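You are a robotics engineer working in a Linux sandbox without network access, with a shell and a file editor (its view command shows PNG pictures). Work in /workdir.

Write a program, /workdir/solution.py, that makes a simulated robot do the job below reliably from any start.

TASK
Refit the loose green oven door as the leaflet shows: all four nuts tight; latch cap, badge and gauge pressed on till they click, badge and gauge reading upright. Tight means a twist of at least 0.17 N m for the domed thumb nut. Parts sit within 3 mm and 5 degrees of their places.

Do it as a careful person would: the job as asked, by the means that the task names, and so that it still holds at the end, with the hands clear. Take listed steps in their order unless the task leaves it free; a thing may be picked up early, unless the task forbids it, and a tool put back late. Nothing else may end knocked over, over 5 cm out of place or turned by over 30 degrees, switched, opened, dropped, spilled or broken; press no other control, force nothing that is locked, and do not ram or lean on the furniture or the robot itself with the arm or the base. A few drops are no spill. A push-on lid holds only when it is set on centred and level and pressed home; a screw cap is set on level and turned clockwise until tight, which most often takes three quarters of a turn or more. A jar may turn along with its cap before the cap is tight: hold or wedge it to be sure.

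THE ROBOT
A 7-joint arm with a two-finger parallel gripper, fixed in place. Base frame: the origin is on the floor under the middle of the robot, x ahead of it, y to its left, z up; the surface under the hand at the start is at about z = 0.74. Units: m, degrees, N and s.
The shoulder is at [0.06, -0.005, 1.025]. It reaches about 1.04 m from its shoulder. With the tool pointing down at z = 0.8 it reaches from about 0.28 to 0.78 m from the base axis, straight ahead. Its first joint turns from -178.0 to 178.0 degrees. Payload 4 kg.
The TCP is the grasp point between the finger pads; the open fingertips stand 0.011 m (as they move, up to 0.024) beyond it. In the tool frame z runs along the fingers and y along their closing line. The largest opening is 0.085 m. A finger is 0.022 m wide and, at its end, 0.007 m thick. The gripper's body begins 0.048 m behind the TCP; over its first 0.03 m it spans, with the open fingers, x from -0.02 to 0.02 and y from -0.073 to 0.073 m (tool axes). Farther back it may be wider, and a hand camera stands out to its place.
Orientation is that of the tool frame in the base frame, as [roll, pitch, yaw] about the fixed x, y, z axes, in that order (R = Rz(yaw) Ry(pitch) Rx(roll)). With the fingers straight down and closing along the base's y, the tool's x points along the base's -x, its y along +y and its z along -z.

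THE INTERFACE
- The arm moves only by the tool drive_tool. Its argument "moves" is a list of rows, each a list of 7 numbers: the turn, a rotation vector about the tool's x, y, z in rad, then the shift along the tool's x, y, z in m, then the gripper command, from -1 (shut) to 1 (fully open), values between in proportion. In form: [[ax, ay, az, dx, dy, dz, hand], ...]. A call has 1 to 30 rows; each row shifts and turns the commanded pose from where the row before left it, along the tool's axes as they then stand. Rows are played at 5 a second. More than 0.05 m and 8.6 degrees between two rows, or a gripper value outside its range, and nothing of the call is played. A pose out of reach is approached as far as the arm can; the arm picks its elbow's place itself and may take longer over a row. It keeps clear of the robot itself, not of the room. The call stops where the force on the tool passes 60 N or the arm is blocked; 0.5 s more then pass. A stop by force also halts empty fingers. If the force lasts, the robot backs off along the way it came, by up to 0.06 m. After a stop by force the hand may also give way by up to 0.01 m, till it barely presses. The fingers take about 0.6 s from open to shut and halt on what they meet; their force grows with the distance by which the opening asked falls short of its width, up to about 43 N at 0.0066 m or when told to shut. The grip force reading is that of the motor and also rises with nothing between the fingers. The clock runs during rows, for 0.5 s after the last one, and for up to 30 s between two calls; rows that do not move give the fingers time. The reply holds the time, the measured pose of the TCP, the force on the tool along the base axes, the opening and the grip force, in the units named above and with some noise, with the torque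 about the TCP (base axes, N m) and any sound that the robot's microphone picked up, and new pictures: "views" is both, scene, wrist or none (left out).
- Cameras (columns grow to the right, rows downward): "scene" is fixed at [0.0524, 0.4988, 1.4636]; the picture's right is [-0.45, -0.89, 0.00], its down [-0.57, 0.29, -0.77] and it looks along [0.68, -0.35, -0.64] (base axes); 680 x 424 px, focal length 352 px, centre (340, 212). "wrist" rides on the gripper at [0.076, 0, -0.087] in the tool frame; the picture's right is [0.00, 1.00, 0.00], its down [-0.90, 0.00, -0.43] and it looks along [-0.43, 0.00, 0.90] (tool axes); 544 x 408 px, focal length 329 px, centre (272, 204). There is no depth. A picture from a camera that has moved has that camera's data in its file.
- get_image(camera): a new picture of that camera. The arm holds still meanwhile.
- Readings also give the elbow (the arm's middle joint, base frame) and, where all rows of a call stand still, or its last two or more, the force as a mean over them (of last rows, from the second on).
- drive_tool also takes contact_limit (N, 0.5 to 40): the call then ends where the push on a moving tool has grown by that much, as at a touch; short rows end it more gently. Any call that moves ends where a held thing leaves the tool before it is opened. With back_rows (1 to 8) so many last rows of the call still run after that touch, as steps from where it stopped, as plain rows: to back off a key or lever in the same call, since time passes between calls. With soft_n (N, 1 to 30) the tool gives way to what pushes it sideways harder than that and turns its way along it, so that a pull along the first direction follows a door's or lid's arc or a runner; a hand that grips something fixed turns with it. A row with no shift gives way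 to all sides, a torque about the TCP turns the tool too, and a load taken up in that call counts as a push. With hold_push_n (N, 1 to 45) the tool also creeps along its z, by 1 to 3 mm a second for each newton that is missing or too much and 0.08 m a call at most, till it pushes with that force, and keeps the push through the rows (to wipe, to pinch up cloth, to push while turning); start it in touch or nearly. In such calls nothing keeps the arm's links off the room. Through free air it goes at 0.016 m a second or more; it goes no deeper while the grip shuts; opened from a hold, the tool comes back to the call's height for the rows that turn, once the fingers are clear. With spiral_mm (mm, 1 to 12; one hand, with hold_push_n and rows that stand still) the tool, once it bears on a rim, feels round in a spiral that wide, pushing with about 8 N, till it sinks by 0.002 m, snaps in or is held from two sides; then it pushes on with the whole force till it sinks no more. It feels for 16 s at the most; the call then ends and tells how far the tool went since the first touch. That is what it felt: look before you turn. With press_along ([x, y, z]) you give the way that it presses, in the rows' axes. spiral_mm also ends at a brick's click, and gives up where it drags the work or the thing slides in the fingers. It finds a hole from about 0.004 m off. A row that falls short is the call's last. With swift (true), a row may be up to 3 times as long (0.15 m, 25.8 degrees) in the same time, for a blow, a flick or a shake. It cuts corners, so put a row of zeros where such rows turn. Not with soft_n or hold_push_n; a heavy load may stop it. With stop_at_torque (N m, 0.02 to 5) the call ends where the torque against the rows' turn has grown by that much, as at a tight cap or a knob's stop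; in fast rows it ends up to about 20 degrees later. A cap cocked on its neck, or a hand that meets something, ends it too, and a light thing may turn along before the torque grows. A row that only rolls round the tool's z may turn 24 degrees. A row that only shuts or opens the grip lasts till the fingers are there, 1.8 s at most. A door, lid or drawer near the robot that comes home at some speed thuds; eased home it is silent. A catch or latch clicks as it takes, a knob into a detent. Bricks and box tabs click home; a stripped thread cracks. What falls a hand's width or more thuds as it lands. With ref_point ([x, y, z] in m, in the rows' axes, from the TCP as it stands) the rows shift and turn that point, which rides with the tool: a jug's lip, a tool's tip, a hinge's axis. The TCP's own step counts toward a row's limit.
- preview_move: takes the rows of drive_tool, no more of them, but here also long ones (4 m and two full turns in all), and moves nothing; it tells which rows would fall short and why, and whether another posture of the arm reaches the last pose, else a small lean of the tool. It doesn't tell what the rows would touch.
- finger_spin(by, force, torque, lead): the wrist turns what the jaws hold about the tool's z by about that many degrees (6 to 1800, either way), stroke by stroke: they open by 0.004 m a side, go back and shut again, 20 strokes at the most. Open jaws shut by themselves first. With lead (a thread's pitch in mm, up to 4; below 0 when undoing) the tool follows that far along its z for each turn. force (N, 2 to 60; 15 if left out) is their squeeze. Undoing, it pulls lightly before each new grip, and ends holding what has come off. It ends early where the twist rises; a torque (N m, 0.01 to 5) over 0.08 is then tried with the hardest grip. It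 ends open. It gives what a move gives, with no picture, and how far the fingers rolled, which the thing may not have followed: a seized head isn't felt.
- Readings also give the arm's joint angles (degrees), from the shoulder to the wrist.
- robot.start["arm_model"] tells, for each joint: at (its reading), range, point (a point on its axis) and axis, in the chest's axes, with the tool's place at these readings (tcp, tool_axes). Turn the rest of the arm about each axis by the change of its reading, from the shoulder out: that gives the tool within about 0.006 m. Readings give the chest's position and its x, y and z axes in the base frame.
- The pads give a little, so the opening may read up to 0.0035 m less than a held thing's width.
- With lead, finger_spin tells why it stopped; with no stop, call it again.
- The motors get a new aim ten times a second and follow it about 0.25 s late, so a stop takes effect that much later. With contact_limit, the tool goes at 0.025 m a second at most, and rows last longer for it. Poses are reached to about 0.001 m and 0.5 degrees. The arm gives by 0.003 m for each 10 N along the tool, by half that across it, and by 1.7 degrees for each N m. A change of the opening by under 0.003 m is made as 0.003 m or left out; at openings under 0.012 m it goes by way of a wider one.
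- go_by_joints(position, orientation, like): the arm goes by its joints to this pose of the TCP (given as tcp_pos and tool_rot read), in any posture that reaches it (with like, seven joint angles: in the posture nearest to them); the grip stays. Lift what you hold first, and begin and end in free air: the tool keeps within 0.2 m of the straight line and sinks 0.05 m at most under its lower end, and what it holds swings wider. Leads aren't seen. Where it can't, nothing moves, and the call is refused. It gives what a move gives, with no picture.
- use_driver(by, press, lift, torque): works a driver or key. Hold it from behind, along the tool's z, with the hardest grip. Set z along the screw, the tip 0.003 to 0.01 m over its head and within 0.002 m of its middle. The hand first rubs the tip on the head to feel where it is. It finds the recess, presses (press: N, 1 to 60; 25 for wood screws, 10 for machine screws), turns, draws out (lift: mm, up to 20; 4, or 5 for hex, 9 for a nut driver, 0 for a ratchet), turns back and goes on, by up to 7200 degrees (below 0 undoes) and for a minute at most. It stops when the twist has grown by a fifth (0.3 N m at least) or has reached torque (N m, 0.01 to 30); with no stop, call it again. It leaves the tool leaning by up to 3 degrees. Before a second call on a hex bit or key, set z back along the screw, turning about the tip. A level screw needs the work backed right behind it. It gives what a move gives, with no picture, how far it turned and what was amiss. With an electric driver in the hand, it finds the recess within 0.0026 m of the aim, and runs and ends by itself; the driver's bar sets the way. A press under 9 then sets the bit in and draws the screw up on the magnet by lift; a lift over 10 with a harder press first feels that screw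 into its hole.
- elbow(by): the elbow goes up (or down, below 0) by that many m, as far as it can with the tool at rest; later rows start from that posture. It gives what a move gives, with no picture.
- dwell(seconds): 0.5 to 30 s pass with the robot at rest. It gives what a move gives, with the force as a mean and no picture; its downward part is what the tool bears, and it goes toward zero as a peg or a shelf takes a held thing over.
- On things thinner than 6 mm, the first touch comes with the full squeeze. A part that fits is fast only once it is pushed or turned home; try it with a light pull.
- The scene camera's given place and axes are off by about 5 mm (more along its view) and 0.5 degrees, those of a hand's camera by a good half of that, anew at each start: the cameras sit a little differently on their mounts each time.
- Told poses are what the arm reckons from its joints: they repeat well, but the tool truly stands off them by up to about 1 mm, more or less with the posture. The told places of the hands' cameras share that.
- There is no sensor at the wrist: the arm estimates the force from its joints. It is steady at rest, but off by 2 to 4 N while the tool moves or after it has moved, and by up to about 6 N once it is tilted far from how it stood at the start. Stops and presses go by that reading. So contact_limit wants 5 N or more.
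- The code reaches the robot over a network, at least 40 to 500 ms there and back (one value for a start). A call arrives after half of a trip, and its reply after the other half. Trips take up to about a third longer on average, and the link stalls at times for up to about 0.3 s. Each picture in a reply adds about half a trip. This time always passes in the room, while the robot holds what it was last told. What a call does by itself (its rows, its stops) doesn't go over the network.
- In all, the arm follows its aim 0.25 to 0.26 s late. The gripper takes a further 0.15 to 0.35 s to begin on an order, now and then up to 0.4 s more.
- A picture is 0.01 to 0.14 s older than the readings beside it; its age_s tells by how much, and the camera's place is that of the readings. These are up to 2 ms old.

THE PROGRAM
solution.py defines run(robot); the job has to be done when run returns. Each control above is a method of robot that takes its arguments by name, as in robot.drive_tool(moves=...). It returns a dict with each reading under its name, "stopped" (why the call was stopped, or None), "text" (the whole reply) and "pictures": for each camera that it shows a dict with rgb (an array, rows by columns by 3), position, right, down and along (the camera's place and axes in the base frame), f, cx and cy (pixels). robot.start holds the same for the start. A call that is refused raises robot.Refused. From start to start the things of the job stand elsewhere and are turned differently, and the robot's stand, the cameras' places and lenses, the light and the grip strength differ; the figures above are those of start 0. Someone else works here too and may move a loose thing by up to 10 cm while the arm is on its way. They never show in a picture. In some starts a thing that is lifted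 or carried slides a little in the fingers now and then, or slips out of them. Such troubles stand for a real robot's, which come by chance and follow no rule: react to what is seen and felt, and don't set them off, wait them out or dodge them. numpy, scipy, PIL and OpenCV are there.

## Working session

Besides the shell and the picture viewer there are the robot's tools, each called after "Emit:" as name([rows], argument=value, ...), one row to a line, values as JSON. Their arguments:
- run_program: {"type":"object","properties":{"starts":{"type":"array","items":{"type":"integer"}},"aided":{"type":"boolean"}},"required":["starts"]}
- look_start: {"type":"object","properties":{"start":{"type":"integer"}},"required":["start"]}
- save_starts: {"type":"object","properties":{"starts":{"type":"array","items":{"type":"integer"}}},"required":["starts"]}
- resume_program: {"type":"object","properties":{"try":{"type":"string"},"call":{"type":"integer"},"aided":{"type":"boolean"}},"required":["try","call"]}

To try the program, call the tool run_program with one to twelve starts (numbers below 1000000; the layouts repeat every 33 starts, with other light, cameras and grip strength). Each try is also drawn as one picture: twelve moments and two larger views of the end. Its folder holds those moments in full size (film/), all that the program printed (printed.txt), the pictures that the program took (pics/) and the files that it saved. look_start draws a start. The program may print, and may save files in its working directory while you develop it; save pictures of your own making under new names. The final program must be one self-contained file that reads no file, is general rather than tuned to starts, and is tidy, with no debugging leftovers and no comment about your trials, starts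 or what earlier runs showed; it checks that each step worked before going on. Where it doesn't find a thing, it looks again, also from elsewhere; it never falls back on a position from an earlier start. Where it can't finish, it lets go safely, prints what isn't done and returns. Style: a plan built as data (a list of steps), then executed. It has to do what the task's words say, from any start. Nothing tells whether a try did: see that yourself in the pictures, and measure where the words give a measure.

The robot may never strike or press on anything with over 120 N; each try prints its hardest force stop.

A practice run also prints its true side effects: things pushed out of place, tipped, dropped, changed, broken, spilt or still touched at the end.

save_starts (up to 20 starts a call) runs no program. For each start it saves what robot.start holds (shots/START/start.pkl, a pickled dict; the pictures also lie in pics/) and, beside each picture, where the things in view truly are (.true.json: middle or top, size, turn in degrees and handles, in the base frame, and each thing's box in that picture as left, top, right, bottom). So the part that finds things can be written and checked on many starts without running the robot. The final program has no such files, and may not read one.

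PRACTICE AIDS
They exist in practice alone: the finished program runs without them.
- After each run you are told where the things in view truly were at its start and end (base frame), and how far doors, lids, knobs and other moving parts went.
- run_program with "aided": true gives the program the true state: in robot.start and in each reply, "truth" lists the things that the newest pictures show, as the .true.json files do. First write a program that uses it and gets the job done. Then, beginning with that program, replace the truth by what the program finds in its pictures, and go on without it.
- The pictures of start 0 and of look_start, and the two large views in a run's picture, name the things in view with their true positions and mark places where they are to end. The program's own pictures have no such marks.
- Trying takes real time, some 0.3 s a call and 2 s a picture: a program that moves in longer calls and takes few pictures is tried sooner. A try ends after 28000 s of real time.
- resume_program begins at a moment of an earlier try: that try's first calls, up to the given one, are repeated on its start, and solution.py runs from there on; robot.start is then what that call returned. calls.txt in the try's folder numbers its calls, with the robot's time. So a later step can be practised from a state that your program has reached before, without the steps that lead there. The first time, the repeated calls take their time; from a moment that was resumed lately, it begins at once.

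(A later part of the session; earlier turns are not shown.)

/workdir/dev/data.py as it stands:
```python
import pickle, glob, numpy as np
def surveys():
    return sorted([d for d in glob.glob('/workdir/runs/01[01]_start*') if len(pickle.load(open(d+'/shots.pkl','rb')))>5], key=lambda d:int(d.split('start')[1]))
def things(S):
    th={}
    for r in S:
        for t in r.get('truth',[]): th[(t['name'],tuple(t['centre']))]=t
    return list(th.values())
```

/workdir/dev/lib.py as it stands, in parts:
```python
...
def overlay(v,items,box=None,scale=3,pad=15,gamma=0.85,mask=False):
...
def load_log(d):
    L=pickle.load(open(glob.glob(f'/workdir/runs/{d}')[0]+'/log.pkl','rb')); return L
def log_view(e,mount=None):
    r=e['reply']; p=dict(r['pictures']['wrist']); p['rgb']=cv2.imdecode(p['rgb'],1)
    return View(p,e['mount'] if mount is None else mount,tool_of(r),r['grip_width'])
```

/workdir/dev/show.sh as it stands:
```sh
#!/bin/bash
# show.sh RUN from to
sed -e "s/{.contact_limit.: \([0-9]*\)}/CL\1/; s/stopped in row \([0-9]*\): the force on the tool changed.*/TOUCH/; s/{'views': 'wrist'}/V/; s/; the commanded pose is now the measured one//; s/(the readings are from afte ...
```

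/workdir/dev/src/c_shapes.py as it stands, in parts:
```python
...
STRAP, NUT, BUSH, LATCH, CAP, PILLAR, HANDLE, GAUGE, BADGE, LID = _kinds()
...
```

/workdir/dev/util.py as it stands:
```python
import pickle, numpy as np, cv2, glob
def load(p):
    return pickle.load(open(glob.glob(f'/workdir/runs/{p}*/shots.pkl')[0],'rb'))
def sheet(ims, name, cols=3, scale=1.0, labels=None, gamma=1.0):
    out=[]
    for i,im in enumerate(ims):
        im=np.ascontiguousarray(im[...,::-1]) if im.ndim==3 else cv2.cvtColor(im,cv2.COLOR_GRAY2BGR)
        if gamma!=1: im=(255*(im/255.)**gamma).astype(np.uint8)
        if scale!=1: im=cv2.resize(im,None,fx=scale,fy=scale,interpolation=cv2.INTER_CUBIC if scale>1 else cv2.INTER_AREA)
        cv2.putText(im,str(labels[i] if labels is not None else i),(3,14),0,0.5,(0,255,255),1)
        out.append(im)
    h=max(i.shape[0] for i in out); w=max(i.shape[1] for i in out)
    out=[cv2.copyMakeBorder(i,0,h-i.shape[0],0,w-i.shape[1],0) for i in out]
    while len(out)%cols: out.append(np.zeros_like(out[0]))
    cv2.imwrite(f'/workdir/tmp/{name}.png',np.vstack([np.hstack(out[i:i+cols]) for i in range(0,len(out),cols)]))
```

Emit:
run_program(starts=[212,213,214,215,216,217,218,219,220,221,222,223], aided=true)

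```text
start 212: the program ran to its end; ended at 1315 s after 401 calls; force stops 0; side effects: none; picture: runs/024_start212/film.png
truly, at the start (base frame, m): hinge strap middle [0.62, -0.231, 0.751], turned -125.0 degrees; hinge strap middle [0.347, -0.178, 0.751], turned -176.0 degrees; handle pillar middle [0.507, 0.511, 0.753], turned 33.0 degrees; handle pillar middle [0.321, 0.458, 0.753], turned 77.0 degrees; handle bar middle [0.516, 0.303, 0.745], turned -5.0 degrees; latch bush middle [0.393, 0.315, 0.744], turned 168.0 degrees; latch bar middle [0.549, 0.392, 0.757], turned -8.0 degrees; domed thumb nut middle [0.346, -0.246, 0.749], turned 65.0 degrees; domed thumb nut middle [0.514, -0.265, 0.749], turned 81.0 degrees; domed thumb nut middle [0.297, -0.236, 0.749], turned 120.0 degrees; domed thumb nut middle [0.302, 0.065, 0.749], turned -122.0 degrees; latch cap middle [0.662, 0.441, 0.747], turned 63.0 degrees; name badge middle [0.408, 0.389, 0.745], turned 41.0 degrees; heat gauge middle [0.581, 0.461, 0.749], turned 172.0 degrees; loose oven door middle [0.475, 0.07, 0.78], turned -90.0 degrees; leaflet middle [0.73, 0.089, 0.873], turned -89.0 degrees
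truly, at the end (base frame, m): hinge strap middle [0.55, -0.084, 0.785], turned -90.0 degrees; hinge strap middle [0.559, 0.24, 0.785], turned 123.0 degrees; handle pillar middle [0.5, 0.242, 0.787], turned 18.0 degrees; handle pillar middle [0.56, -0.265, 0.753], turned 137.0 degrees; handle bar middle [0.516, 0.303, 0.745], turned -5.0 degrees; latch bush middle [0.416, 0.165, 0.778], turned 134.0 degrees; latch bar middle [0.416, 0.218, 0.799], turned -90.0 degrees; domed thumb nut middle [0.346, -0.246, 0.749], turned 65.0 degrees; domed thumb nut middle [0.55, -0.065, 0.8], turned 40.0 degrees; domed thumb nut middle [0.297, -0.236, 0.749], turned 120.0 degrees; domed thumb nut middle [0.302, 0.065, 0.749], turned -122.0 degrees; latch cap middle [0.415, 0.165, 0.798], turned 51.0 degrees; name badge middle [0.408, 0.389, 0.745], turned 41.0 degrees; heat gauge middle [0.581, 0.461, 0.749], turned 172.0 degrees; loose oven door middle [0.475, 0.07, 0.78], turned -90.0 degrees; leaflet middle [0.73, 0.089, 0.873], turned -89.0 degrees

start 213: the program ran to its end; ended at 631 s after 230 calls; force stops 0; side effects: none; picture: runs/024_start213/film.png
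truly, at the start (base frame, m): hinge strap middle [0.395, -0.315, 0.751], turned 3.0 degrees; hinge strap middle [0.487, -0.404, 0.751], turned 7.0 degrees; handle pillar middle [0.243, -0.088, 0.753], turned 84.0 degrees; handle pillar middle [0.487, 0.319, 0.753], turned -31.0 degrees; handle bar middle [0.501, 0.17, 0.745], turned -1.0 degrees; latch bush middle [0.256, 0.103, 0.744], turned 92.0 degrees; latch bar middle [0.561, 0.236, 0.757], turned 15.0 degrees; domed thumb nut middle [0.525, -0.335, 0.749], turned -42.0 degrees; domed thumb nut middle [0.24, -0.316, 0.749], turned -104.0 degrees; domed thumb nut middle [0.359, -0.422, 0.749], turned 97.0 degrees; domed thumb nut middle [0.39, -0.464, 0.749], turned -176.0 degrees; latch cap middle [0.239, -0.041, 0.747], turned 124.0 degrees; name badge middle [0.278, 0.178, 0.745], turned -160.0 degrees; heat gauge middle [0.338, 0.321, 0.749], turned 168.0 degrees; loose oven door middle [0.425, -0.08, 0.78], turned -90.0 degrees; leaflet middle [0.694, -0.053, 0.873], turned -89.0 degrees
truly, at the end (base frame, m): hinge strap middle [0.395, -0.315, 0.751], turned 3.0 degrees; hinge strap middle [0.5, -0.234, 0.785], turned -90.0 degrees; handle pillar middle [0.243, -0.088, 0.753], turned 84.0 degrees; handle pillar middle [0.45, 0.092, 0.787], turned 151.0 degrees; handle bar middle [0.501, 0.17, 0.745], turned -1.0 degrees; latch bush middle [0.365, 0.015, 0.778], turned 87.0 degrees; latch bar middle [0.365, 0.069, 0.799], turned -90.0 degrees; domed thumb nut middle [0.5, -0.215, 0.8], turned -73.0 degrees; domed thumb nut middle [0.24, -0.316, 0.749], turned -104.0 degrees; domed thumb nut middle [0.359, -0.422, 0.749], turned 97.0 degrees; domed thumb nut middle [0.39, -0.464, 0.749], turned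 -176.0 degrees; latch cap middle [0.365, 0.015, 0.798], turned -112.0 degrees; name badge middle [0.278, 0.178, 0.745], turned -160.0 degrees; heat gauge middle [0.338, 0.321, 0.749], turned 168.0 degrees; loose oven door middle [0.425, -0.08, 0.78], turned -90.0 degrees; leaflet middle [0.694, -0.053, 0.873], turned -89.0 degrees

start 214: the program ran to its end; ended at 684 s after 226 calls; force stops 0; side effects: none; picture: runs/024_start214/film.png
truly, at the start (base frame, m): hinge strap middle [0.516, -0.157, 0.751], turned 2.0 degrees; hinge strap middle [0.748, -0.192, 0.751], turned 11.0 degrees; handle pillar middle [0.359, 0.324, 0.753], turned -92.0 degrees; handle pillar middle [0.352, 0.228, 0.753], turned -172.0 degrees; handle bar middle [0.56, 0.386, 0.745], turned -9.0 degrees; latch bush middle [0.414, 0.365, 0.744], turned 107.0 degrees; latch bar middle [0.526, 0.505, 0.757], turned -127.0 degrees; domed thumb nut middle [0.606, -0.275, 0.749], turned -99.0 degrees; domed thumb nut middle [0.382, -0.302, 0.749], turned 100.0 degrees; domed thumb nut middle [0.511, -0.224, 0.749], turned 95.0 degrees; domed thumb nut middle [0.388, -0.111, 0.749], turned 57.0 degrees; latch cap middle [0.635, 0.458, 0.747], turned -18.0 degrees; name badge middle [0.746, 0.443, 0.745], turned -105.0 degrees; heat gauge middle [0.426, 0.46, 0.749], turned 160.0 degrees; loose oven door middle [0.525, 0.12, 0.78], turned -90.0 degrees; leaflet middle [0.786, 0.093, 0.873], turned -89.0 degrees
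truly, at the end (base frame, m): hinge strap middle [0.516, -0.157, 0.751], turned 2.0 degrees; hinge strap middle [0.599, -0.034, 0.785], turned -91.0 degrees; handle pillar middle [0.359, 0.324, 0.753], turned -92.0 degrees; handle pillar middle [0.55, 0.291, 0.787], turned -160.0 degrees; handle bar middle [0.56, 0.386, 0.745], turned -9.0 degrees; latch bush middle [0.465, 0.216, 0.778], turned 75.0 degrees; latch bar middle [0.465, 0.269, 0.799], turned -90.0 degrees; domed thumb nut middle [0.6, -0.015, 0.8], turned -86.0 degrees; domed thumb nut middle [0.382, -0.302, 0.749], turned 100.0 degrees; domed thumb nut middle [0.511, -0.224, 0.749], turned 95.0 degrees; domed thumb nut middle [0.388, -0.111, 0.749], turned 57.0 degrees; latch cap middle [0.465, 0.215, 0.798], turned 102.0 degrees; name badge middle [0.746, 0.443, 0.745], turned -105.0 degrees; heat gauge middle [0.426, 0.46, 0.749], turned 160.0 degrees; loose oven door middle [0.525, 0.12, 0.78], turned -90.0 degrees; leaflet middle [0.786, 0.093, 0.873], turned -89.0 degrees

start 215: the program ran to its end; ended at 758 s after 269 calls; force stops 0; side effects: none; picture: runs/024_start215/film.png
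truly, at the start (base frame, m): hinge strap middle [0.615, -0.2, 0.751], turned -1.0 degrees; hinge strap middle [0.593, -0.272, 0.751], turned 165.0 degrees; handle pillar middle [0.406, 0.369, 0.753], turned -36.0 degrees; handle pillar middle [0.354, 0.389, 0.753], turned 143.0 degrees; handle bar middle [0.56, 0.333, 0.745], turned -6.0 degrees; latch bush middle [0.425, 0.417, 0.744], turned 69.0 degrees; latch bar middle [0.756, 0.403, 0.757], turned -55.0 degrees; domed thumb nut middle [0.455, -0.278, 0.749], turned -99.0 degrees; domed thumb nut middle [0.358, -0.109, 0.749], turned 3.0 degrees; domed thumb nut middle [0.361, 0.067, 0.749], turned -97.0 degrees; domed thumb nut middle [0.358, -0.047, 0.749], turned 171.0 degrees; latch cap middle [0.34, 0.486, 0.747], turned 58.0 degrees; name badge middle [0.52, 0.43, 0.745], turned -116.0 degrees; heat gauge middle [0.437, 0.316, 0.749], turned 85.0 degrees; model hotplate lid middle [0.5, -0.36, 0.746], turned -87.0 degrees; model hotplate lid middle [0.43, -0.36, 0.746], turned -88.0 degrees
truly, at the end (base frame, m): hinge strap middle [0.615, -0.2, 0.751], turned -1.0 degrees; hinge strap middle [0.6, -0.084, 0.785], turned -90.0 degrees; handle pillar middle [0.406, 0.369, 0.753], turned -36.0 degrees; handle pillar middle [0.551, 0.241, 0.787], turned 172.0 degrees; handle bar middle [0.56, 0.333, 0.745], turned -6.0 degrees; latch bush middle [0.465, 0.165, 0.778], turned -84.0 degrees; latch bar middle [0.466, 0.218, 0.799], turned -90.0 degrees; domed thumb nut middle [0.6, -0.065, 0.8], turned 41.0 degrees; domed thumb nut middle [0.358, -0.109, 0.749], turned 3.0 degrees; domed thumb nut middle [0.361, 0.067, 0.749], turned -97.0 degrees; domed thumb nut middle [0.358, -0.047, 0.749], turned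 171.0 degrees; latch cap middle [0.465, 0.165, 0.798], turned 52.0 degrees; name badge middle [0.52, 0.43, 0.745], turned -116.0 degrees; heat gauge middle [0.437, 0.316, 0.749], turned 85.0 degrees; loose oven door middle [0.525, 0.07, 0.78], turned -90.0 degrees; leaflet middle [0.79, 0.089, 0.873], turned -92.0 degrees
nut on the upper strap: it does not go onto its pins
outer pillar: the arm was stopped on its way: stopped in row 4: the held thing left the tool; the commanded pose is now the measured one

start 216: the program ran to its end; ended at 729 s after 241 calls; force stops 0; side effects: none; picture: runs/024_start216/film.png
truly, at the start (base frame, m): hinge strap middle [0.675, 0.224, 0.751], turned 38.0 degrees; hinge strap middle [0.848, 0.306, 0.751], turned 156.0 degrees; handle pillar middle [0.23, 0.448, 0.753], turned -96.0 degrees; handle pillar middle [0.172, 0.388, 0.753], turned -56.0 degrees; handle bar middle [0.312, 0.538, 0.745], turned -136.0 degrees; latch bar middle [0.361, 0.685, 0.757], turned 31.0 degrees; domed thumb nut middle [0.631, 0.099, 0.749], turned 120.0 degrees; domed thumb nut middle [0.774, 0.176, 0.749], turned -127.0 degrees; domed thumb nut middle [0.529, 0.017, 0.749], turned 154.0 degrees; domed thumb nut middle [0.664, 0.022, 0.749], turned 140.0 degrees; name badge middle [0.236, 0.658, 0.745], turned 123.0 degrees; heat gauge middle [0.141, 0.629, 0.749], turned -119.0 degrees; loose oven door middle [0.463, 0.35, 0.78], turned -45.0 degrees; leaflet middle [0.62, 0.561, 0.873], turned -46.0 degrees
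truly, at the end (base frame, m): hinge strap middle [0.675, 0.224, 0.751], turned 38.0 degrees; hinge strap middle [0.625, 0.295, 0.785], turned -45.0 degrees; handle pillar middle [0.36, 0.49, 0.787], turned -161.0 degrees; handle pillar middle [0.172, 0.388, 0.753], turned -56.0 degrees; handle bar middle [0.312, 0.538, 0.745], turned -136.0 degrees; latch bush middle [0.354, 0.375, 0.778], turned 110.0 degrees; latch bar middle [0.316, 0.413, 0.799], turned -45.0 degrees; domed thumb nut middle [0.612, 0.308, 0.8], turned 88.0 degrees; domed thumb nut middle [0.774, 0.176, 0.749], turned -127.0 degrees; domed thumb nut middle [0.529, 0.017, 0.749], turned 154.0 degrees; domed thumb nut middle [0.664, 0.022, 0.749], turned 140.0 degrees; latch cap middle [0.354, 0.375, 0.798], turned 38.0 degrees; name badge middle [0.236, 0.658, 0.745], turned 123.0 degrees; heat gauge middle [0.141, 0.629, 0.749], turned -119.0 degrees; loose oven door middle [0.463, 0.35, 0.78], turned -45.0 degrees; leaflet middle [0.62, 0.561, 0.873], turned -46.0 degrees

start 217: the program ran to its end; ended at 475 s after 178 calls; force stops 0; side effects: none; picture: runs/024_start217/film.png
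truly, at the start (base frame, m): hinge strap middle [0.54, -0.166, 0.751], turned -1.0 degrees; hinge strap middle [0.503, -0.252, 0.751], turned -28.0 degrees; handle pillar middle [0.54, 0.386, 0.753], turned -163.0 degrees; handle pillar middle [0.403, 0.359, 0.753], turned 9.0 degrees; handle bar middle [0.649, 0.315, 0.745], turned -11.0 degrees; latch bush middle [0.292, 0.296, 0.744], turned 173.0 degrees; latch bar middle [0.473, 0.387, 0.757], turned 89.0 degrees; domed thumb nut middle [0.39, -0.16, 0.749], turned -105.0 degrees; domed thumb nut middle [0.296, -0.264, 0.749], turned -30.0 degrees; domed thumb nut middle [0.32, -0.207, 0.749], turned 21.0 degrees; domed thumb nut middle [0.293, 0.013, 0.749], turned 131.0 degrees; latch cap middle [0.341, 0.31, 0.747], turned 75.0 degrees; name badge middle [0.665, 0.433, 0.745], turned 77.0 degrees; heat gauge middle [0.386, 0.416, 0.749], turned 53.0 degrees
truly, at the end (base frame, m): hinge strap middle [0.54, -0.166, 0.751], turned -1.0 degrees; hinge strap middle [0.55, -0.084, 0.785], turned -90.0 degrees; handle pillar middle [0.501, 0.241, 0.787], turned 173.0 degrees; handle pillar middle [0.403, 0.359, 0.753], turned 9.0 degrees; handle bar middle [0.649, 0.315, 0.745], turned -11.0 degrees; latch bush middle [0.415, 0.165, 0.778], turned 153.0 degrees; latch bar middle [0.415, 0.218, 0.799], turned -90.0 degrees; domed thumb nut middle [0.325, -0.147, 0.749], turned -93.0 degrees; domed thumb nut middle [0.55, -0.065, 0.8], turned -12.0 degrees; domed thumb nut middle [0.32, -0.207, 0.749], turned 21.0 degrees; domed thumb nut middle [0.293, 0.013, 0.749], turned 131.0 degrees; latch cap middle [0.415, 0.165, 0.798], turned 94.0 degrees; name badge middle [0.665, 0.433, 0.745], turned 77.0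 degrees; heat gauge middle [0.386, 0.416, 0.749], turned 53.0 degrees; loose oven door middle [0.475, 0.07, 0.78], turned -90.0 degrees; leaflet middle [0.731, -0.043, 0.873], turned -91.0 degrees

start 218: the program ran to its end; ended at 566 s after 195 calls; force stops 0; side effects: none; picture: runs/024_start218/film.png
truly, at the start (base frame, m): hinge strap middle [0.531, -0.325, 0.751], turned -14.0 degrees; hinge strap middle [0.544, -0.395, 0.751], turned -2.0 degrees; handle pillar middle [0.51, 0.336, 0.753], turned -94.0 degrees; handle pillar middle [0.576, 0.328, 0.753], turned -57.0 degrees; handle bar middle [0.553, 0.167, 0.745], turned -1.0 degrees; latch bush middle [0.384, 0.171, 0.744], turned 83.0 degrees; latch bar middle [0.519, 0.212, 0.757], turned -3.0 degrees; domed thumb nut middle [0.302, -0.272, 0.749], turned 18.0 degrees; domed thumb nut middle [0.628, -0.443, 0.749], turned -21.0 degrees; domed thumb nut middle [0.334, -0.37, 0.749], turned 32.0 degrees; domed thumb nut middle [0.698, -0.376, 0.749], turned -120.0 degrees; name badge middle [0.653, 0.306, 0.745], turned 53.0 degrees; heat gauge middle [0.337, 0.321, 0.749], turned 67.0 degrees; loose oven door middle [0.475, -0.08, 0.78], turned -90.0 degrees; leaflet middle [0.736, -0.008, 0.873], turned -90.0 degrees
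truly, at the end (base frame, m): hinge strap middle [0.531, -0.325, 0.751], turned -14.0 degrees; hinge strap middle [0.55, -0.233, 0.785], turned -90.0 degrees; handle pillar middle [0.51, 0.336, 0.753], turned -94.0 degrees; handle pillar middle [0.501, 0.093, 0.787], turned -61.0 degrees; handle bar middle [0.553, 0.167, 0.745], turned -1.0 degrees; latch bush middle [0.415, 0.015, 0.778], turned 26.0 degrees; latch bar middle [0.415, 0.068, 0.799], turned -90.0 degrees; domed thumb nut middle [0.302, -0.272, 0.749], turned 18.0 degrees; domed thumb nut middle [0.55, -0.215, 0.8], turned 41.0 degrees; domed thumb nut middle [0.366, -0.465, 0.749], turned 45.0 degrees; domed thumb nut middle [0.698, -0.376, 0.749], turned -120.0 degrees; latch cap middle [0.415, 0.015, 0.798], turned -171.0 degrees; name badge middle [0.653, 0.306, 0.745], turned 53.0 degrees; heat gauge middle [0.337, 0.321, 0.749], turned 67.0 degrees; loose oven door middle [0.475, -0.08, 0.78], turned -90.0 degrees; leaflet middle [0.736, -0.008, 0.873], turned -90.0 degrees

start 219: the program ran to its end; ended at 771 s after 260 calls; force stops 0; side effects: none; picture: runs/024_start219/film.png
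truly, at the start (base frame, m): hinge strap middle [0.544, -0.18, 0.751], turned 0.0 degrees; hinge strap middle [0.558, -0.274, 0.751], turned 11.0 degrees; handle pillar middle [0.284, 0.235, 0.753], turned -154.0 degrees; handle pillar middle [0.306, 0.359, 0.753], turned 113.0 degrees; handle bar middle [0.414, 0.422, 0.745], turned -144.0 degrees; latch bush middle [0.312, 0.133, 0.744], turned -80.0 degrees; latch bar middle [0.607, 0.393, 0.757], turned 3.0 degrees; domed thumb nut middle [0.571, -0.339, 0.749], turned 76.0 degrees; domed thumb nut middle [0.311, -0.026, 0.749], turned -178.0 degrees; domed thumb nut middle [0.403, -0.298, 0.749], turned 91.0 degrees; domed thumb nut middle [0.365, -0.217, 0.749], turned 135.0 degrees; latch cap middle [0.645, 0.335, 0.747], turned 24.0 degrees; name badge middle [0.627, 0.45, 0.745], turned 0.0 degrees; heat gauge middle [0.503, 0.312, 0.749], turned -142.0 degrees; loose oven door middle [0.475, 0.07, 0.78], turned -90.0 degrees
truly, at the end (base frame, m): hinge strap middle [0.55, -0.083, 0.785], turned -90.0 degrees; hinge strap middle [0.558, -0.274, 0.751], turned 11.0 degrees; handle pillar middle [0.284, 0.235, 0.753], turned -154.0 degrees; handle pillar middle [0.5, 0.242, 0.787], turned 173.0 degrees; handle bar middle [0.414, 0.422, 0.745], turned -144.0 degrees; latch bush middle [0.415, 0.165, 0.778], turned 73.0 degrees; latch bar middle [0.416, 0.218, 0.799], turned -90.0 degrees; domed thumb nut middle [0.571, -0.339, 0.749], turned 76.0 degrees; domed thumb nut middle [0.55, -0.065, 0.8], turned -163.0 degrees; domed thumb nut middle [0.403, -0.298, 0.749], turned 91.0 degrees; domed thumb nut middle [0.365, -0.217, 0.749], turned 135.0 degrees; latch cap middle [0.415, 0.165, 0.798],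 turned -135.0 degrees; name badge middle [0.627, 0.45, 0.745], turned 0.0 degrees; heat gauge middle [0.503, 0.312, 0.749], turned -142.0 degrees; loose oven door middle [0.475, 0.07, 0.78], turned -90.0 degrees; leaflet middle [0.733, 0.065, 0.873], turned -91.0 degrees
latch bush: the arm falls short of a pose

start 220: the program ran to its end; ended at 548 s after 195 calls; force stops 0; side effects: none; picture: runs/024_start220/film.png
truly, at the start (base frame, m): hinge strap middle [0.604, -0.235, 0.751], turned 0.0 degrees; hinge strap middle [0.586, -0.295, 0.751], turned 177.0 degrees; handle pillar middle [0.259, 0.148, 0.753], turned 157.0 degrees; handle pillar middle [0.314, 0.38, 0.753], turned -148.0 degrees; handle bar middle [0.473, 0.275, 0.745], turned -2.0 degrees; latch bar middle [0.541, 0.365, 0.757], turned -128.0 degrees; domed thumb nut middle [0.258, -0.03, 0.749], turned -15.0 degrees; domed thumb nut middle [0.393, -0.256, 0.749], turned -156.0 degrees; domed thumb nut middle [0.496, -0.245, 0.749], turned 175.0 degrees; domed thumb nut middle [0.321, -0.35, 0.749], turned -136.0 degrees; latch cap middle [0.673, 0.402, 0.747], turned 147.0 degrees; name badge middle [0.307, 0.285, 0.745], turned -131.0 degrees; heat gauge middle [0.438, 0.375, 0.749], turned 169.0 degrees; loose oven door middle [0.425, 0.02, 0.78], turned -90.0 degrees; leaflet middle [0.701, 0.021, 0.873], turned -90.0 degrees
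truly, at the end (base frame, m): hinge strap middle [0.604, -0.235, 0.751], turned 0.0 degrees; hinge strap middle [0.5, -0.133, 0.785], turned -90.0 degrees; handle pillar middle [0.451, 0.192, 0.787], turned 115.0 degrees; handle pillar middle [0.314, 0.38, 0.753], turned -148.0 degrees; handle bar middle [0.473, 0.275, 0.745], turned -2.0 degrees; latch bush middle [0.365, 0.116, 0.778], turned -128.0 degrees; latch bar middle [0.365, 0.168, 0.799], turned -90.0 degrees; domed thumb nut middle [0.258, -0.03, 0.749], turned -15.0 degrees; domed thumb nut middle [0.393, -0.256, 0.749], turned -156.0 degrees; domed thumb nut middle [0.5, -0.115, 0.8], turned 46.0 degrees; domed thumb nut middle [0.321, -0.35, 0.749], turned -136.0 degrees; latch cap middle [0.365, 0.115, 0.798], turned -144.0 degrees; name badge middle [0.307, 0.285, 0.745], turned -131.0 degrees; heat gauge middle [0.438, 0.375, 0.749], turned 169.0 degrees; loose oven door middle [0.425, 0.02, 0.78], turned -90.0 degrees; leaflet middle [0.701, 0.021, 0.873], turned -90.0 degrees

start 221: the program ran to its end; ended at 863 s after 277 calls; force stops 0; side effects: none; picture: runs/024_start221/film.png
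truly, at the start (base frame, m): hinge strap middle [0.594, 0.062, 0.751], turned -43.0 degrees; hinge strap middle [0.748, 0.171, 0.751], turned -138.0 degrees; handle pillar middle [0.194, 0.548, 0.753], turned -67.0 degrees; handle pillar middle [0.228, 0.405, 0.753], turned 92.0 degrees; handle bar middle [0.141, 0.584, 0.745], turned 23.0 degrees; latch bush middle [0.318, 0.304, 0.744], turned -147.0 degrees; latch bar middle [0.299, 0.649, 0.757], turned 57.0 degrees; domed thumb nut middle [0.365, 0.268, 0.749], turned 101.0 degrees; domed thumb nut middle [0.583, 0.195, 0.749], turned -49.0 degrees; domed thumb nut middle [0.687, 0.314, 0.749], turned 144.0 degrees; domed thumb nut middle [0.751, 0.391, 0.749], turned -61.0 degrees; latch cap middle [0.269, 0.379, 0.747], turned 41.0 degrees; name badge middle [0.307, 0.786, 0.745], turned 44.0 degrees; heat gauge middle [0.224, 0.672, 0.749], turned -78.0 degrees
truly, at the end (base frame, m): hinge strap middle [0.625, 0.365, 0.785], turned -45.0 degrees; hinge strap middle [0.748, 0.171, 0.751], turned -138.0 degrees; handle pillar middle [0.194, 0.548, 0.753], turned -67.0 degrees; handle pillar middle [0.36, 0.56, 0.787], turned 45.0 degrees; handle bar middle [0.141, 0.584, 0.745], turned 23.0 degrees; latch bush middle [0.354, 0.446, 0.778], turned 80.0 degrees; latch bar middle [0.317, 0.483, 0.799], turned -45.0 degrees; domed thumb nut middle [0.365, 0.268, 0.749], turned 101.0 degrees; domed thumb nut middle [0.612, 0.378, 0.8], turned 58.0 degrees; domed thumb nut middle [0.687, 0.314, 0.749], turned 144.0 degrees; domed thumb nut middle [0.751, 0.391, 0.749], turned -61.0 degrees; latch cap middle [0.354, 0.445, 0.798], turned 82.0 degrees; name badge middle [0.307, 0.786, 0.745], turned 44.0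 degrees; heat gauge middle [0.224, 0.672, 0.749], turned -78.0 degrees; loose oven door middle [0.463, 0.421, 0.78], turned -45.0 degrees; leaflet middle [0.627, 0.623, 0.873], turned -44.0 degrees

start 222: the program ran to its end; ended at 670 s after 240 calls; force stops 0; side effects: none; picture: runs/024_start222/film.png
truly, at the start (base frame, m): hinge strap middle [0.551, -0.27, 0.751], turned 95.0 degrees; hinge strap middle [0.405, -0.325, 0.751], turned -180.0 degrees; handle pillar middle [0.412, 0.445, 0.753], turned -107.0 degrees; handle pillar middle [0.597, 0.423, 0.753], turned -80.0 degrees; handle bar middle [0.351, 0.399, 0.745], turned -94.0 degrees; latch bush middle [0.308, 0.294, 0.744], turned 176.0 degrees; latch bar middle [0.623, 0.293, 0.757], turned -16.0 degrees; domed thumb nut middle [0.493, -0.224, 0.749], turned -114.0 degrees; domed thumb nut middle [0.344, -0.263, 0.749], turned 161.0 degrees; domed thumb nut middle [0.3, -0.187, 0.749], turned 25.0 degrees; domed thumb nut middle [0.288, -0.055, 0.749], turned 151.0 degrees; latch cap middle [0.303, 0.1, 0.747], turned 12.0 degrees; name badge middle [0.429, 0.277, 0.745], turned -178.0 degrees; heat gauge middle [0.495, 0.358, 0.749], turned -168.0 degrees; model hotplate lid middle [0.45, -0.41, 0.746], turned -87.0 degrees; model wallpaper wall middle [0.616, -0.515, 0.843], turned -90.0 degrees
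truly, at the end (base frame, m): hinge strap middle [0.551, -0.27, 0.751], turned 95.0 degrees; hinge strap middle [0.551, -0.133, 0.785], turned -90.0 degrees; handle pillar middle [0.412, 0.445, 0.753], turned -107.0 degrees; handle pillar middle [0.5, 0.191, 0.787], turned 32.0 degrees; handle bar middle [0.351, 0.399, 0.745], turned -94.0 degrees; latch bush middle [0.415, 0.116, 0.778], turned 149.0 degrees; latch bar middle [0.416, 0.168, 0.799], turned -90.0 degrees; domed thumb nut middle [0.55, -0.115, 0.8], turned 160.0 degrees; domed thumb nut middle [0.344, -0.263, 0.749], turned 161.0 degrees; domed thumb nut middle [0.3, -0.187, 0.749], turned 25.0 degrees; domed thumb nut middle [0.288, -0.055, 0.749], turned 151.0 degrees; latch cap middle [0.415, 0.115, 0.798], turned -78.0 degrees; name badge middle [0.429, 0.277, 0.745], turned -178.0 degrees; heat gauge middle [0.495, 0.358, 0.749], turned -168.0 degrees; loose oven door middle [0.475, 0.02, 0.78], turned -90.0 degrees; leaflet middle [0.725, 0.032, 0.873], turned -89.0 degrees

start 223: the program ran to its end; ended at 712 s after 257 calls; force stops 0; side effects: none; picture: runs/024_start223/film.png
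truly, at the start (base frame, m): hinge strap middle [0.654, 0.254, 0.751], turned 38.0 degrees; hinge strap middle [0.75, 0.246, 0.751], turned 35.0 degrees; handle pillar middle [0.166, 0.41, 0.753], turned 99.0 degrees; handle pillar middle [0.273, 0.294, 0.753], turned 62.0 degrees; handle bar middle [0.402, 0.693, 0.745], turned -141.0 degrees; latch bush middle [0.092, 0.462, 0.744], turned 71.0 degrees; latch bar middle [0.241, 0.625, 0.757], turned 58.0 degrees; domed thumb nut middle [0.37, 0.198, 0.749], turned -6.0 degrees; domed thumb nut middle [0.634, 0.093, 0.749], turned -3.0 degrees; domed thumb nut middle [0.617, 0.037, 0.749], turned -123.0 degrees; domed thumb nut middle [0.529, 0.081, 0.749], turned 163.0 degrees; latch cap middle [0.03, 0.553, 0.747], turned -112.0 degrees; name badge middle [0.326, 0.81, 0.745], turned -57.0 degrees; heat gauge middle [0.149, 0.619, 0.749], turned -48.0 degrees; loose oven door middle [0.428, 0.385, 0.78], turned -45.0 degrees
truly, at the end (base frame, m): hinge strap middle [0.654, 0.254, 0.751], turned 38.0 degrees; hinge strap middle [0.59, 0.33, 0.785], turned -45.0 degrees; handle pillar middle [0.324, 0.525, 0.787], turned -156.0 degrees; handle pillar middle [0.273, 0.294, 0.753], turned 62.0 degrees; handle bar middle [0.402, 0.693, 0.745], turned -141.0 degrees; latch bush middle [0.318, 0.41, 0.778], turned 39.0 degrees; latch bar middle [0.281, 0.447, 0.799], turned -45.0 degrees; domed thumb nut middle [0.37, 0.198, 0.749], turned -6.0 degrees; domed thumb nut middle [0.576, 0.343, 0.8], turned 80.0 degrees; domed thumb nut middle [0.617, 0.037, 0.749], turned -123.0 degrees; domed thumb nut middle [0.529, 0.081, 0.749], turned 163.0 degrees; latch cap middle [0.318, 0.41, 0.798], turned 24.0 degrees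; name badge middle [0.326, 0.81, 0.745], turned -57.0 degrees; heat gauge middle [0.149, 0.619, 0.749], turned -48.0 degrees; loose oven door middle [0.428, 0.385, 0.78], turned -45.0 degrees; leaflet middle [0.634, 0.547, 0.873], turned -44.0 degrees
nut on the upper strap: the arm was stopped on its way: stopped in row 9: the held thing left the tool; the commanded pose is now the measured one
latch bar: the arm was stopped on its way: stopped in row 5: the held thing left the tool; the commanded pose is now the measured one
```

```bash
cd /workdir/runs; cat > ../dev/ev.sh <<'E'
#!/bin/bash
# compact event list of a sabotage run
grep -E "SAB|FIND|REC|PUT|!!" /workdir/runs/$1/log.txt | sed -e "s/true tilt /t/g; s/ off / o/g; s/ z / z/g; s/_ON_SIDE/s/g; s/_INVERTED/i/g; s/PILLAR/PIL/g; s/grip tilt /g/; s/end tilt /e/; s/==== SAB/\n#/; s/ -> />/; s/FIND True/F/; s/FIND False/SURV/; s/[]['(),]//g; s/^ *//; s/SAB done.*/*/" | cut -c1-90 | tr '\n' '|' | sed 's/||/\n/g'; echo
E
chmod +x ../dev/ev.sh; for s in 212 215 219 221; do echo "=== $s"; ../dev/ev.sh 024_start$s; done
```

```text
=== 212
|# 0 door|PUT STRAP>STRAP g0 e0 door|*|F |SURV STRAP np.float641.41 np.False_ t0 z0 o0.6 STRAP np.float640.71 np.True_ t0 z34 o38.3|REC 4 STRAP>STRAP 1.00 t0 z34 o37.6|REC 1 STRAP>STRAP 0.91 t0 z34 o38.3|F |SURV STRAP np.float641.42 np.False_ t0 z0 o0.6 STRAP_ON_RIGHT np.float640.75 np.True_ t0 z|REC 4 STRAP_ON_RIGHT>STRAP 0.54 t0 z34 o214.2|F STRAP_ON_LEFT np.float640.81 np.True_ t0 z34 o326.0|REC 4 STRAP_ON_LEFT>STRAP_ON_RIGHT 0.54 t0 z34 o330.0|F |REC 4 STRAP>STRAP 2.05 t0 z0 o0.5|REC 1 STRAP>STRAP 1.94 t0 z0 o0.4|REC 1 STRAP>STRAP 2.02 t0 z0 o0.3
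# 2 side|PUT NUT>NUTs g35 e55 table|*|F NUT np.float640.92 np.False_ t90 z-5 o2.2|REC 4 NUT>NUTs 2.00 t90 z-5 o0.9|PUT NUTs>NUT g45 e35 table|REC 4 NUT>NUT 1.69 t0 z0 o0.7
# 4 side|PUT BUSH>BUSHs g35 e55 table|*|F BUSH np.float640.81 np.False_ t90 z0 o4.3|REC 3 BUSH>BUSHs 1.49 t90 z0 o1.4|PUT BUSHs>BUSH g45 e30 table|REC 4 BUSH>BUSH 2.01 t0 z0 o1.1|REC 1 BUSH>BUSH 1.72 t0 z0 o1.0|REC 1 BUSH>BUSH 1.87 t0 z0 o1.0
# 5 None
# 6 inv|PUT CAP>CAPs g35 e55 door|SAB no grip|REC 4 CAPs>CAPs 0.39 t180 z34 o40.9|F CAPi np.float641.11 np.True_ t180 z34 o0.6|REC 4 CAPi>CAPi 1.15 t180 z34 o0.9|PUT CAPi>CAPs g30 e60 table|REC 4 CAPs>CAPi 1.89 t180 z0 o1.1|PUT CAPi>CAPs g35 e55 table|REC 4 CAPs>CAPs 1.74 t86 z-1 o1.2|PUT CAPs>CAPs g25 e25 table|REC 4 CAPs>CAPs 1.90 t86 z-1 o1.6|PUT CAPs>CAPs g0 e0 table|REC 4 CAPs>CAPs 1.99 t86 z-1 o0.9|PUT CAPs>CAP g40 e40 table|REC 4 CAP>CAP 1.84 t0 z0 o1.1
# 7 side|PUT PIL>PILs g35 e55 table|*|F PILs np.float640.92 np.False_ t90 z-3 o4.7|REC 4 PILs>PILs 1.46 t90 z-3 o0.7|PUT PILs>PIL g30 e55 table|REC 4 PIL>PIL 1.50 t180 z0 o0.5|REC 1 PIL>PIL 0.58 t180 z0 o4.8|F |SURV PIL np.float641.02 np.False_ t0 z0 o1.4 PIL np.float640.93 np.False_ t180 z0 o0.1 STR|REC 4 PIL>PIL 1.80 t0 z0 o1.0|REC 1 PIL>PIL 1.51 t0 z0 o0.9|REC 1 PIL>PIL 1.48 t0 z0 o1.2|
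=== 215
|# 0 door|PUT STRAP>STRAP g10 e10 door|*|F STRAP np.float641.18 np.True_ t0 z34 o1.0|REC 4 STRAP>STRAP 1.42 t0 z34 o0.6|REC 1 STRAP>STRAP 1.82 t0 z34 o0.2|REC 1 STRAP>STRAP 1.74 t0 z34 o1.1
# 2 side|PUT NUT>NUTs g35 e55 table|*|F NUT np.float640.89 np.False_ t90 z-4 o2.6|REC 4 NUT>NUTs 2.27 t90 z-4 o0.4|PUT NUTs>NUT g45 e35 table|REC 4 NUT>NUT 1.67 t0 z0 o0.2|!! nut on the upper strap: it does not go onto its pins|PUT NUT>NUT g1 e1 table|REC 4 NUT>NUT 1.68 t0 z0 o0.6
# 4 side|PUT BUSH>BUSHs g35 e55 table|*|F BUSH np.float641.12 np.False_ None|REC 4 BUSH>BUSH 2.34 None|REC 1 BUSH>BUSH 1.87 None|REC 1 BUSH>BUSH 1.94 None
# 5 None|PUT LATCH>LATCH g20 e20 door
# 6 side|PUT CAP>CAPs g35 e55 table|*|F CAP np.float641.24 np.False_ t89 z-5 o3.5|REC 4 CAP>CAPs 1.87 t89 z-5 o0.6|PUT CAPs>CAP g45 e35 table|REC 4 CAP>CAP 2.39 t0 z0 o0.2
# 7 side|PUT PIL>PILs g35 e55 door|*|F PILs np.float641.37 np.True_ t90 z31 o0.3|REC 4 PILs>PILs 1.75 t90 z31 o0.6|!! outer pillar: the arm was stopped on its way: stopped in row 4: the held thing left the|F PILs np.float640.91 np.True_ t90 z31 o0.4|REC 4 PILs>PILs 1.88 t90 z31 o0.7|PUT PILs>PIL g25 e60 table|REC 4 PIL>PIL 1.78 t180 z0 o0.4|REC 1 PIL>PIL 1.40 t180 z0 o0.2|REC 1 PIL>PIL 1.57 t180 z0 o0.5|
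=== 219
|# 0 door|SAB trouble the arm was stopped on its way: stopped in row 8: the held thing left the tool|F STRAP np.float641.4 np.False_ t0 z0 o0.4|REC 4 STRAP>STRAP 2.18 t0 z0 o0.4|REC 1 STRAP>STRAP 2.18 t0 z0 o0.5|REC 1 STRAP>STRAP 2.03 t0 z0 o0.8
# 2 inv|SAB trouble the arm was stopped on its way: stopped in row 10: the held thing left the too|F NUT np.float641.13 np.True_ t0 z34 o1.0|REC 4 NUT>NUT 1.65 t0 z34 o0.4
# 4 side|PUT BUSH>BUSHs g25 e65 table|*|F BUSHs np.float640.78 np.False_ t90 z-4 o3.8|REC 4 BUSHs>BUSHs 1.88 t90 z-4 o0.6|!! latch bush: the arm falls short of a pose|PUT BUSHs>BUSH g45 e30 table|REC 4 BUSH>BUSH 1.96 t0 z0 o0.3|REC 1 BUSH>BUSH 1.74 t0 z0 o0.3|REC 1 BUSH>BUSH 1.74 t0 z0 o0.1
# 5 None
# 6 side|PUT CAP>CAPs g35 e55 table|*|F CAP np.float641.36 np.False_ None|REC 4 CAP>CAPi 1.85 None|PUT CAPi>CAPs g45 e45 table|REC 4 CAPs>CAPs 1.90 t90 z-2 o0.6|PUT CAPs>CAPs g0 e0 table|REC 4 CAPs>CAPs 1.64 t90 z-2 o0.6|PUT CAPs>CAP g40 e40 table|REC 4 CAP>CAP 2.12 t0 z0 o0.4
# 7 side|PUT PIL>PILs g35 e55 table|*|F PILs np.float641.09 np.False_ t90 z-4 o0.9|REC 4 PILs>PILs 1.50 t90 z-4 o0.6|PUT PILs>PIL g30 e55 table|REC 4 PIL>PIL 1.96 t0 z0 o0.7|REC 1 PIL>PIL 1.80 t0 z0 o0.6|REC 1 PIL>PIL 1.76 t0 z0 o0.6|
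=== 221
|# 0 door|PUT STRAP>STRAP g0 e0 door|*|F STRAP np.float641.1 np.True_ t0 z34 o0.8|REC 4 STRAP>STRAP 1.56 t0 z34 o0.2|REC 1 STRAP>STRAP 1.79 t0 z34 o0.3|REC 1 STRAP>STRAP 1.67 t0 z34 o0.3
# 2 side|PUT NUT>NUTs g30 e60 table|*|F NUTi np.float641.17 np.False_ t180 z0 o0.2|REC 4 NUTi>NUTi 2.46 t180 z0 o0.3|PUT NUTi>NUTs g45 e45 table|REC 4 NUTs>NUTs 2.06 t90 z-5 o1.4|PUT NUTs>NUT g30 e50 table|REC 4 NUT>NUT 1.86 t0 z0 o0.9
# 4 side|PUT BUSH>BUSHs g25 e65 table|*|F BUSH np.float640.8 np.False_ t90 z-3 o1.8|REC 4 BUSH>BUSHs 1.99 t90 z-3 o0.5|PUT BUSHs>BUSH g15 e60 table|REC 4 BUSH>BUSH 2.30 t180 z0 o0.4|REC 1 BUSH>BUSH 1.90 t180 z0 o0.6|REC 1 BUSH>BUSH 2.00 t180 z0 o0.6
# 5 None|PUT LATCH>LATCH g10 e10 door
# 6 inv|PUT CAP>CAPs g30 e60 table|PUT CAPs>CAPi g45 e43 table|*|F CAPs np.float641.39 np.False_ t89 z-5 o0.5|REC 4 CAPs>CAPs 2.26 t89 z-5 o0.2|PUT CAPs>CAP g45 e35 table|REC 4 CAP>CAP 2.40 t0 z0 o0.4
# 7 side|PUT PIL>PILs g35 e55 table|*|F PILs np.float641.16 np.False_ t90 z-4 o1.6|SURV STRAP np.float641.46 np.False_ t0 z0 o0.8 PIL np.float640.87 np.False_ t0 z0 o0.1 PIL|REC 4 PILs>PILs 1.67 t90 z-4 o0.9|PUT PILs>PIL g45 e40 table|REC 4 PIL>PIL 1.95 t0 z0 o0.7|REC 1 PIL>PIL 1.69 t0 z0 o0.8|REC 1 PIL>PIL 1.82 t0 z0 o0.8|
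```

```bash
cd /workdir/runs; cat 024_start*/log.txt | grep "REC [2-4]" | awk '{split($0,a," "); t=$9; f=$5; sub(/^(NUT|CAP|BUSH|PILLAR|STRAP|LATCH)/,"",f); k=$5; sub(/_.*/,"",k); tt=(t=="")?"none":(t<45?"up":(t<135?"side":"inv")); key=k" "tt" as "f; n[key]++; if(!(key in lo)||$6<lo[key])lo[key]=$6; if($13>off[key])off[key]=$13} END{for(k in n)print k,"n",n[k],"min",lo[k],"maxoff",off[k]}' | sort; grep -h "REC 1" 024_start*/log.txt | awk '$6<1.15' | cut -c1-70; cd ../dev; ./show.sh 024_start219 0 999 230 | grep -B3 -A2 "falls short" | grep -v "^     "; ./show.sh 024_start215 0 999 130 | grep -B14 "does not go"
```

```text
BUSH inv as  n 1 min 2.30 maxoff 0.4
BUSH none as  n 1 min 2.34 maxoff 
BUSH side as _ON_SIDE n 4 min 1.49 maxoff 1.4
BUSH up as  n 3 min 1.96 maxoff 1.1
CAP inv as _INVERTED n 8 min 1.15 maxoff 1.1
CAP inv as _ON_SIDE n 1 min 0.39 maxoff 40.9
CAP none as _INVERTED n 1 min 1.85 maxoff 
CAP side as _ON_SIDE n 12 min 1.64 maxoff 1.6
CAP up as  n 11 min 0.95 maxoff 1.5
LATCH up as  n 1 min 1.85 maxoff 0.3
NUT inv as _INVERTED n 1 min 2.46 maxoff 0.3
NUT side as _ON_SIDE n 6 min 1.73 maxoff 1.8
NUT up as  n 13 min 1.65 maxoff 1.6
PILLAR inv as  n 4 min 1.50 maxoff 1.2
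PILLAR none as  n 2 min 1.81 maxoff 
PILLAR side as _ON_SIDE n 13 min 1.20 maxoff 1.8
PILLAR up as  n 7 min 1.57 maxoff 1.5
STRAP up as  n 12 min 0.54 maxoff 214.2
STRAP up as _ON_RIGHT n 1 min 0.54 maxoff 330.0
   REC 1 STRAP -> STRAP 0.91 true tilt 0 z 34 off 38.3
   REC 1 PILLAR -> PILLAR 0.58 true tilt 180 z 0 off 4.8
   REC 1 BUSH -> BUSH 0.27 true tilt 0 z 0 off 65.4
   REC 1 BUSH -> BUSH 0.20 true tilt 0 z 0 off 88.1
   REC 1 NUT -> NUT 0.56 true tilt 0 z 0 off 51.3
   REC 1 NUT -> NUT 0.47 true tilt 0 z 0 off 64.5
   REC 1 CAP -> CAP 0.17 true tilt 0 z 0 off 77.2
   REC 1 CAP -> CAP 0.14 true tilt 0 z 0 off 79.0
  #104 330s shut_on 1 uvz 232.9 -155.8 26.5 F 0 0 2 w 22.0 J -84 51 -11 139 -84 35 12  
  #105 339s travel 30 uvz -181.1 -112.6 103.9 F -2 1 0 w 22.0 J 98 34 53 143 -169 11 32  
  #106 342s travel 29 uvz -183.0 -158.0 102.4 F -2 0 0 w 22.0 J 111 35 58 143 -158 4 30  {out of reach approached as far as the arm can: "row 8 (row 8: the arm would meet the robots body; short by 0.006 m and 3.0 degrees)"}
!! latch bush: the arm falls short of a pose
  #107 343s travel 2 uvz -183.1 -157.9 102.5 F -2 1 0 w 22.0 J 111 35 58 143 -158 4 30  {out of reach approached as far as the arm can: "row 1 (row 1: the arm would meet the robots body; short by 0.025 m and 0.0 degrees)"}
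  #108 344s travel 9 uvz -183.1 -157.9 102.5 F -2 1 0 w 22.0 J 111 35 58 143 -158 4 30  {out of reach approached as far as the arm can: "row 1 (row 1: the arm would meet the robots body; short by 0.029 m and 4.0 degrees)"}
  #77 226s grasp 4 uvz 311.2 -89.5 65.5 F 0 1 -3 w 44.5 J -32 37 0 105 0 39 3  
  #78 229s grasp 8CL10 uvz 311.3 -90.4 26.0 F -1 2 -2 w 44.5 J -32 41 0 106 0 33 3  
  #79 231s shut_on 1 uvz 311.5 -90.1 26.2 F -1 2 -1 w 25.0 J -33 41 0 106 0 32 3  
  #80 232s grasp 1 uvz 311.5 -90.1 26.2 F 0 2 -1 w 35.5 J -33 41 0 106 0 32 3  
  #81 235s grasp 12 uvz 311.3 -90.0 25.8 F 2 2 -2 w 35.5 J -16 43 25 106 -28 37 -61  
  #82 236s shut_on 1 uvz 311.3 -90.0 25.8 F 1 2 -2 w 24.2 J -16 43 25 106 -28 37 -61  
  #83 240s travel 18V uvz 134.9 75.5 88.1 F 0 0 -2 w 24.2 J -7 44 0 83 0 53 -1  
     fit sight_door 0.41 -0.1 -1.0 -0.0 -0.0 0.0 -0.0
  #84 242s set_on 2 uvz 135.7 73.8 84.5 F 1 2 -3 w 24.2 J -7 44 0 83 0 53 0  
  #85 243s set_on 6CL6 uvz 134.8 74.1 79.6 F -2 2 -1 w 23.8 J -7 45 0 83 0 52 0 TOUCH
  #86 244s set_on 4{P: 10} uvz 134.8 74.1 79.6 F -6 3 10 w 23.8 J -7 45 0 83 0 52 0  
  #87 261s set_on 3{P: 10 spiral_mm: 4} uvz 134.9 73.9 79.1 F 0 0 3 w 23.8 J -7 45 0 84 0 51 0  {the tool went since the first tou
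  #88 262s set_on 1 uvz 134.3 71.8 83.9 F -3 2 -2 w 23.8 J -7 44 0 84 0 52 0  
  #89 263s set_on 1 uvz 134.5 75.0 89.7 F 0 2 -4 w 23.8 J -7 44 0 83 0 53 0  
!! nut on the upper strap: it does not go onto its pins
```

```bash
cd /workdir/dev; cat > a.py <<'E'
from lib import *
L=load_log('024_start212'); ims=[];lab=[]
for i,e in enumerate(L):
    if 'rec' in e and (e['rec'][0]=='STRAP' and i<70 or e['rec'][0]=='PILLAR' and e['rec'][5]<1):
        v=log_view(e); k=globals()[e['rec'][2]]; ims.append(overlay(v,[(k.shape,e['rec'][3])],box=(0,0,544,408),scale=0.9,gamma=0.7)); lab.append(str(i))
V=[i for i,e in enumerate(L) if e['where']==['search_near'] and e['reply'].get('pictures')] if 0 else [i for i,e in enumerate(L) if e.get('where') and e['reply'].get('pictures') and 24<i<32]
for i in V[:3]: ims.append(overlay(log_view(L[i]),[],box=(0,0,544,408),scale=0.9,gamma=0.7)); lab.append(str(i))
sheet(ims,'a',cols=3,labels=lab)
E
python a.py
```

```text
(no output)
```

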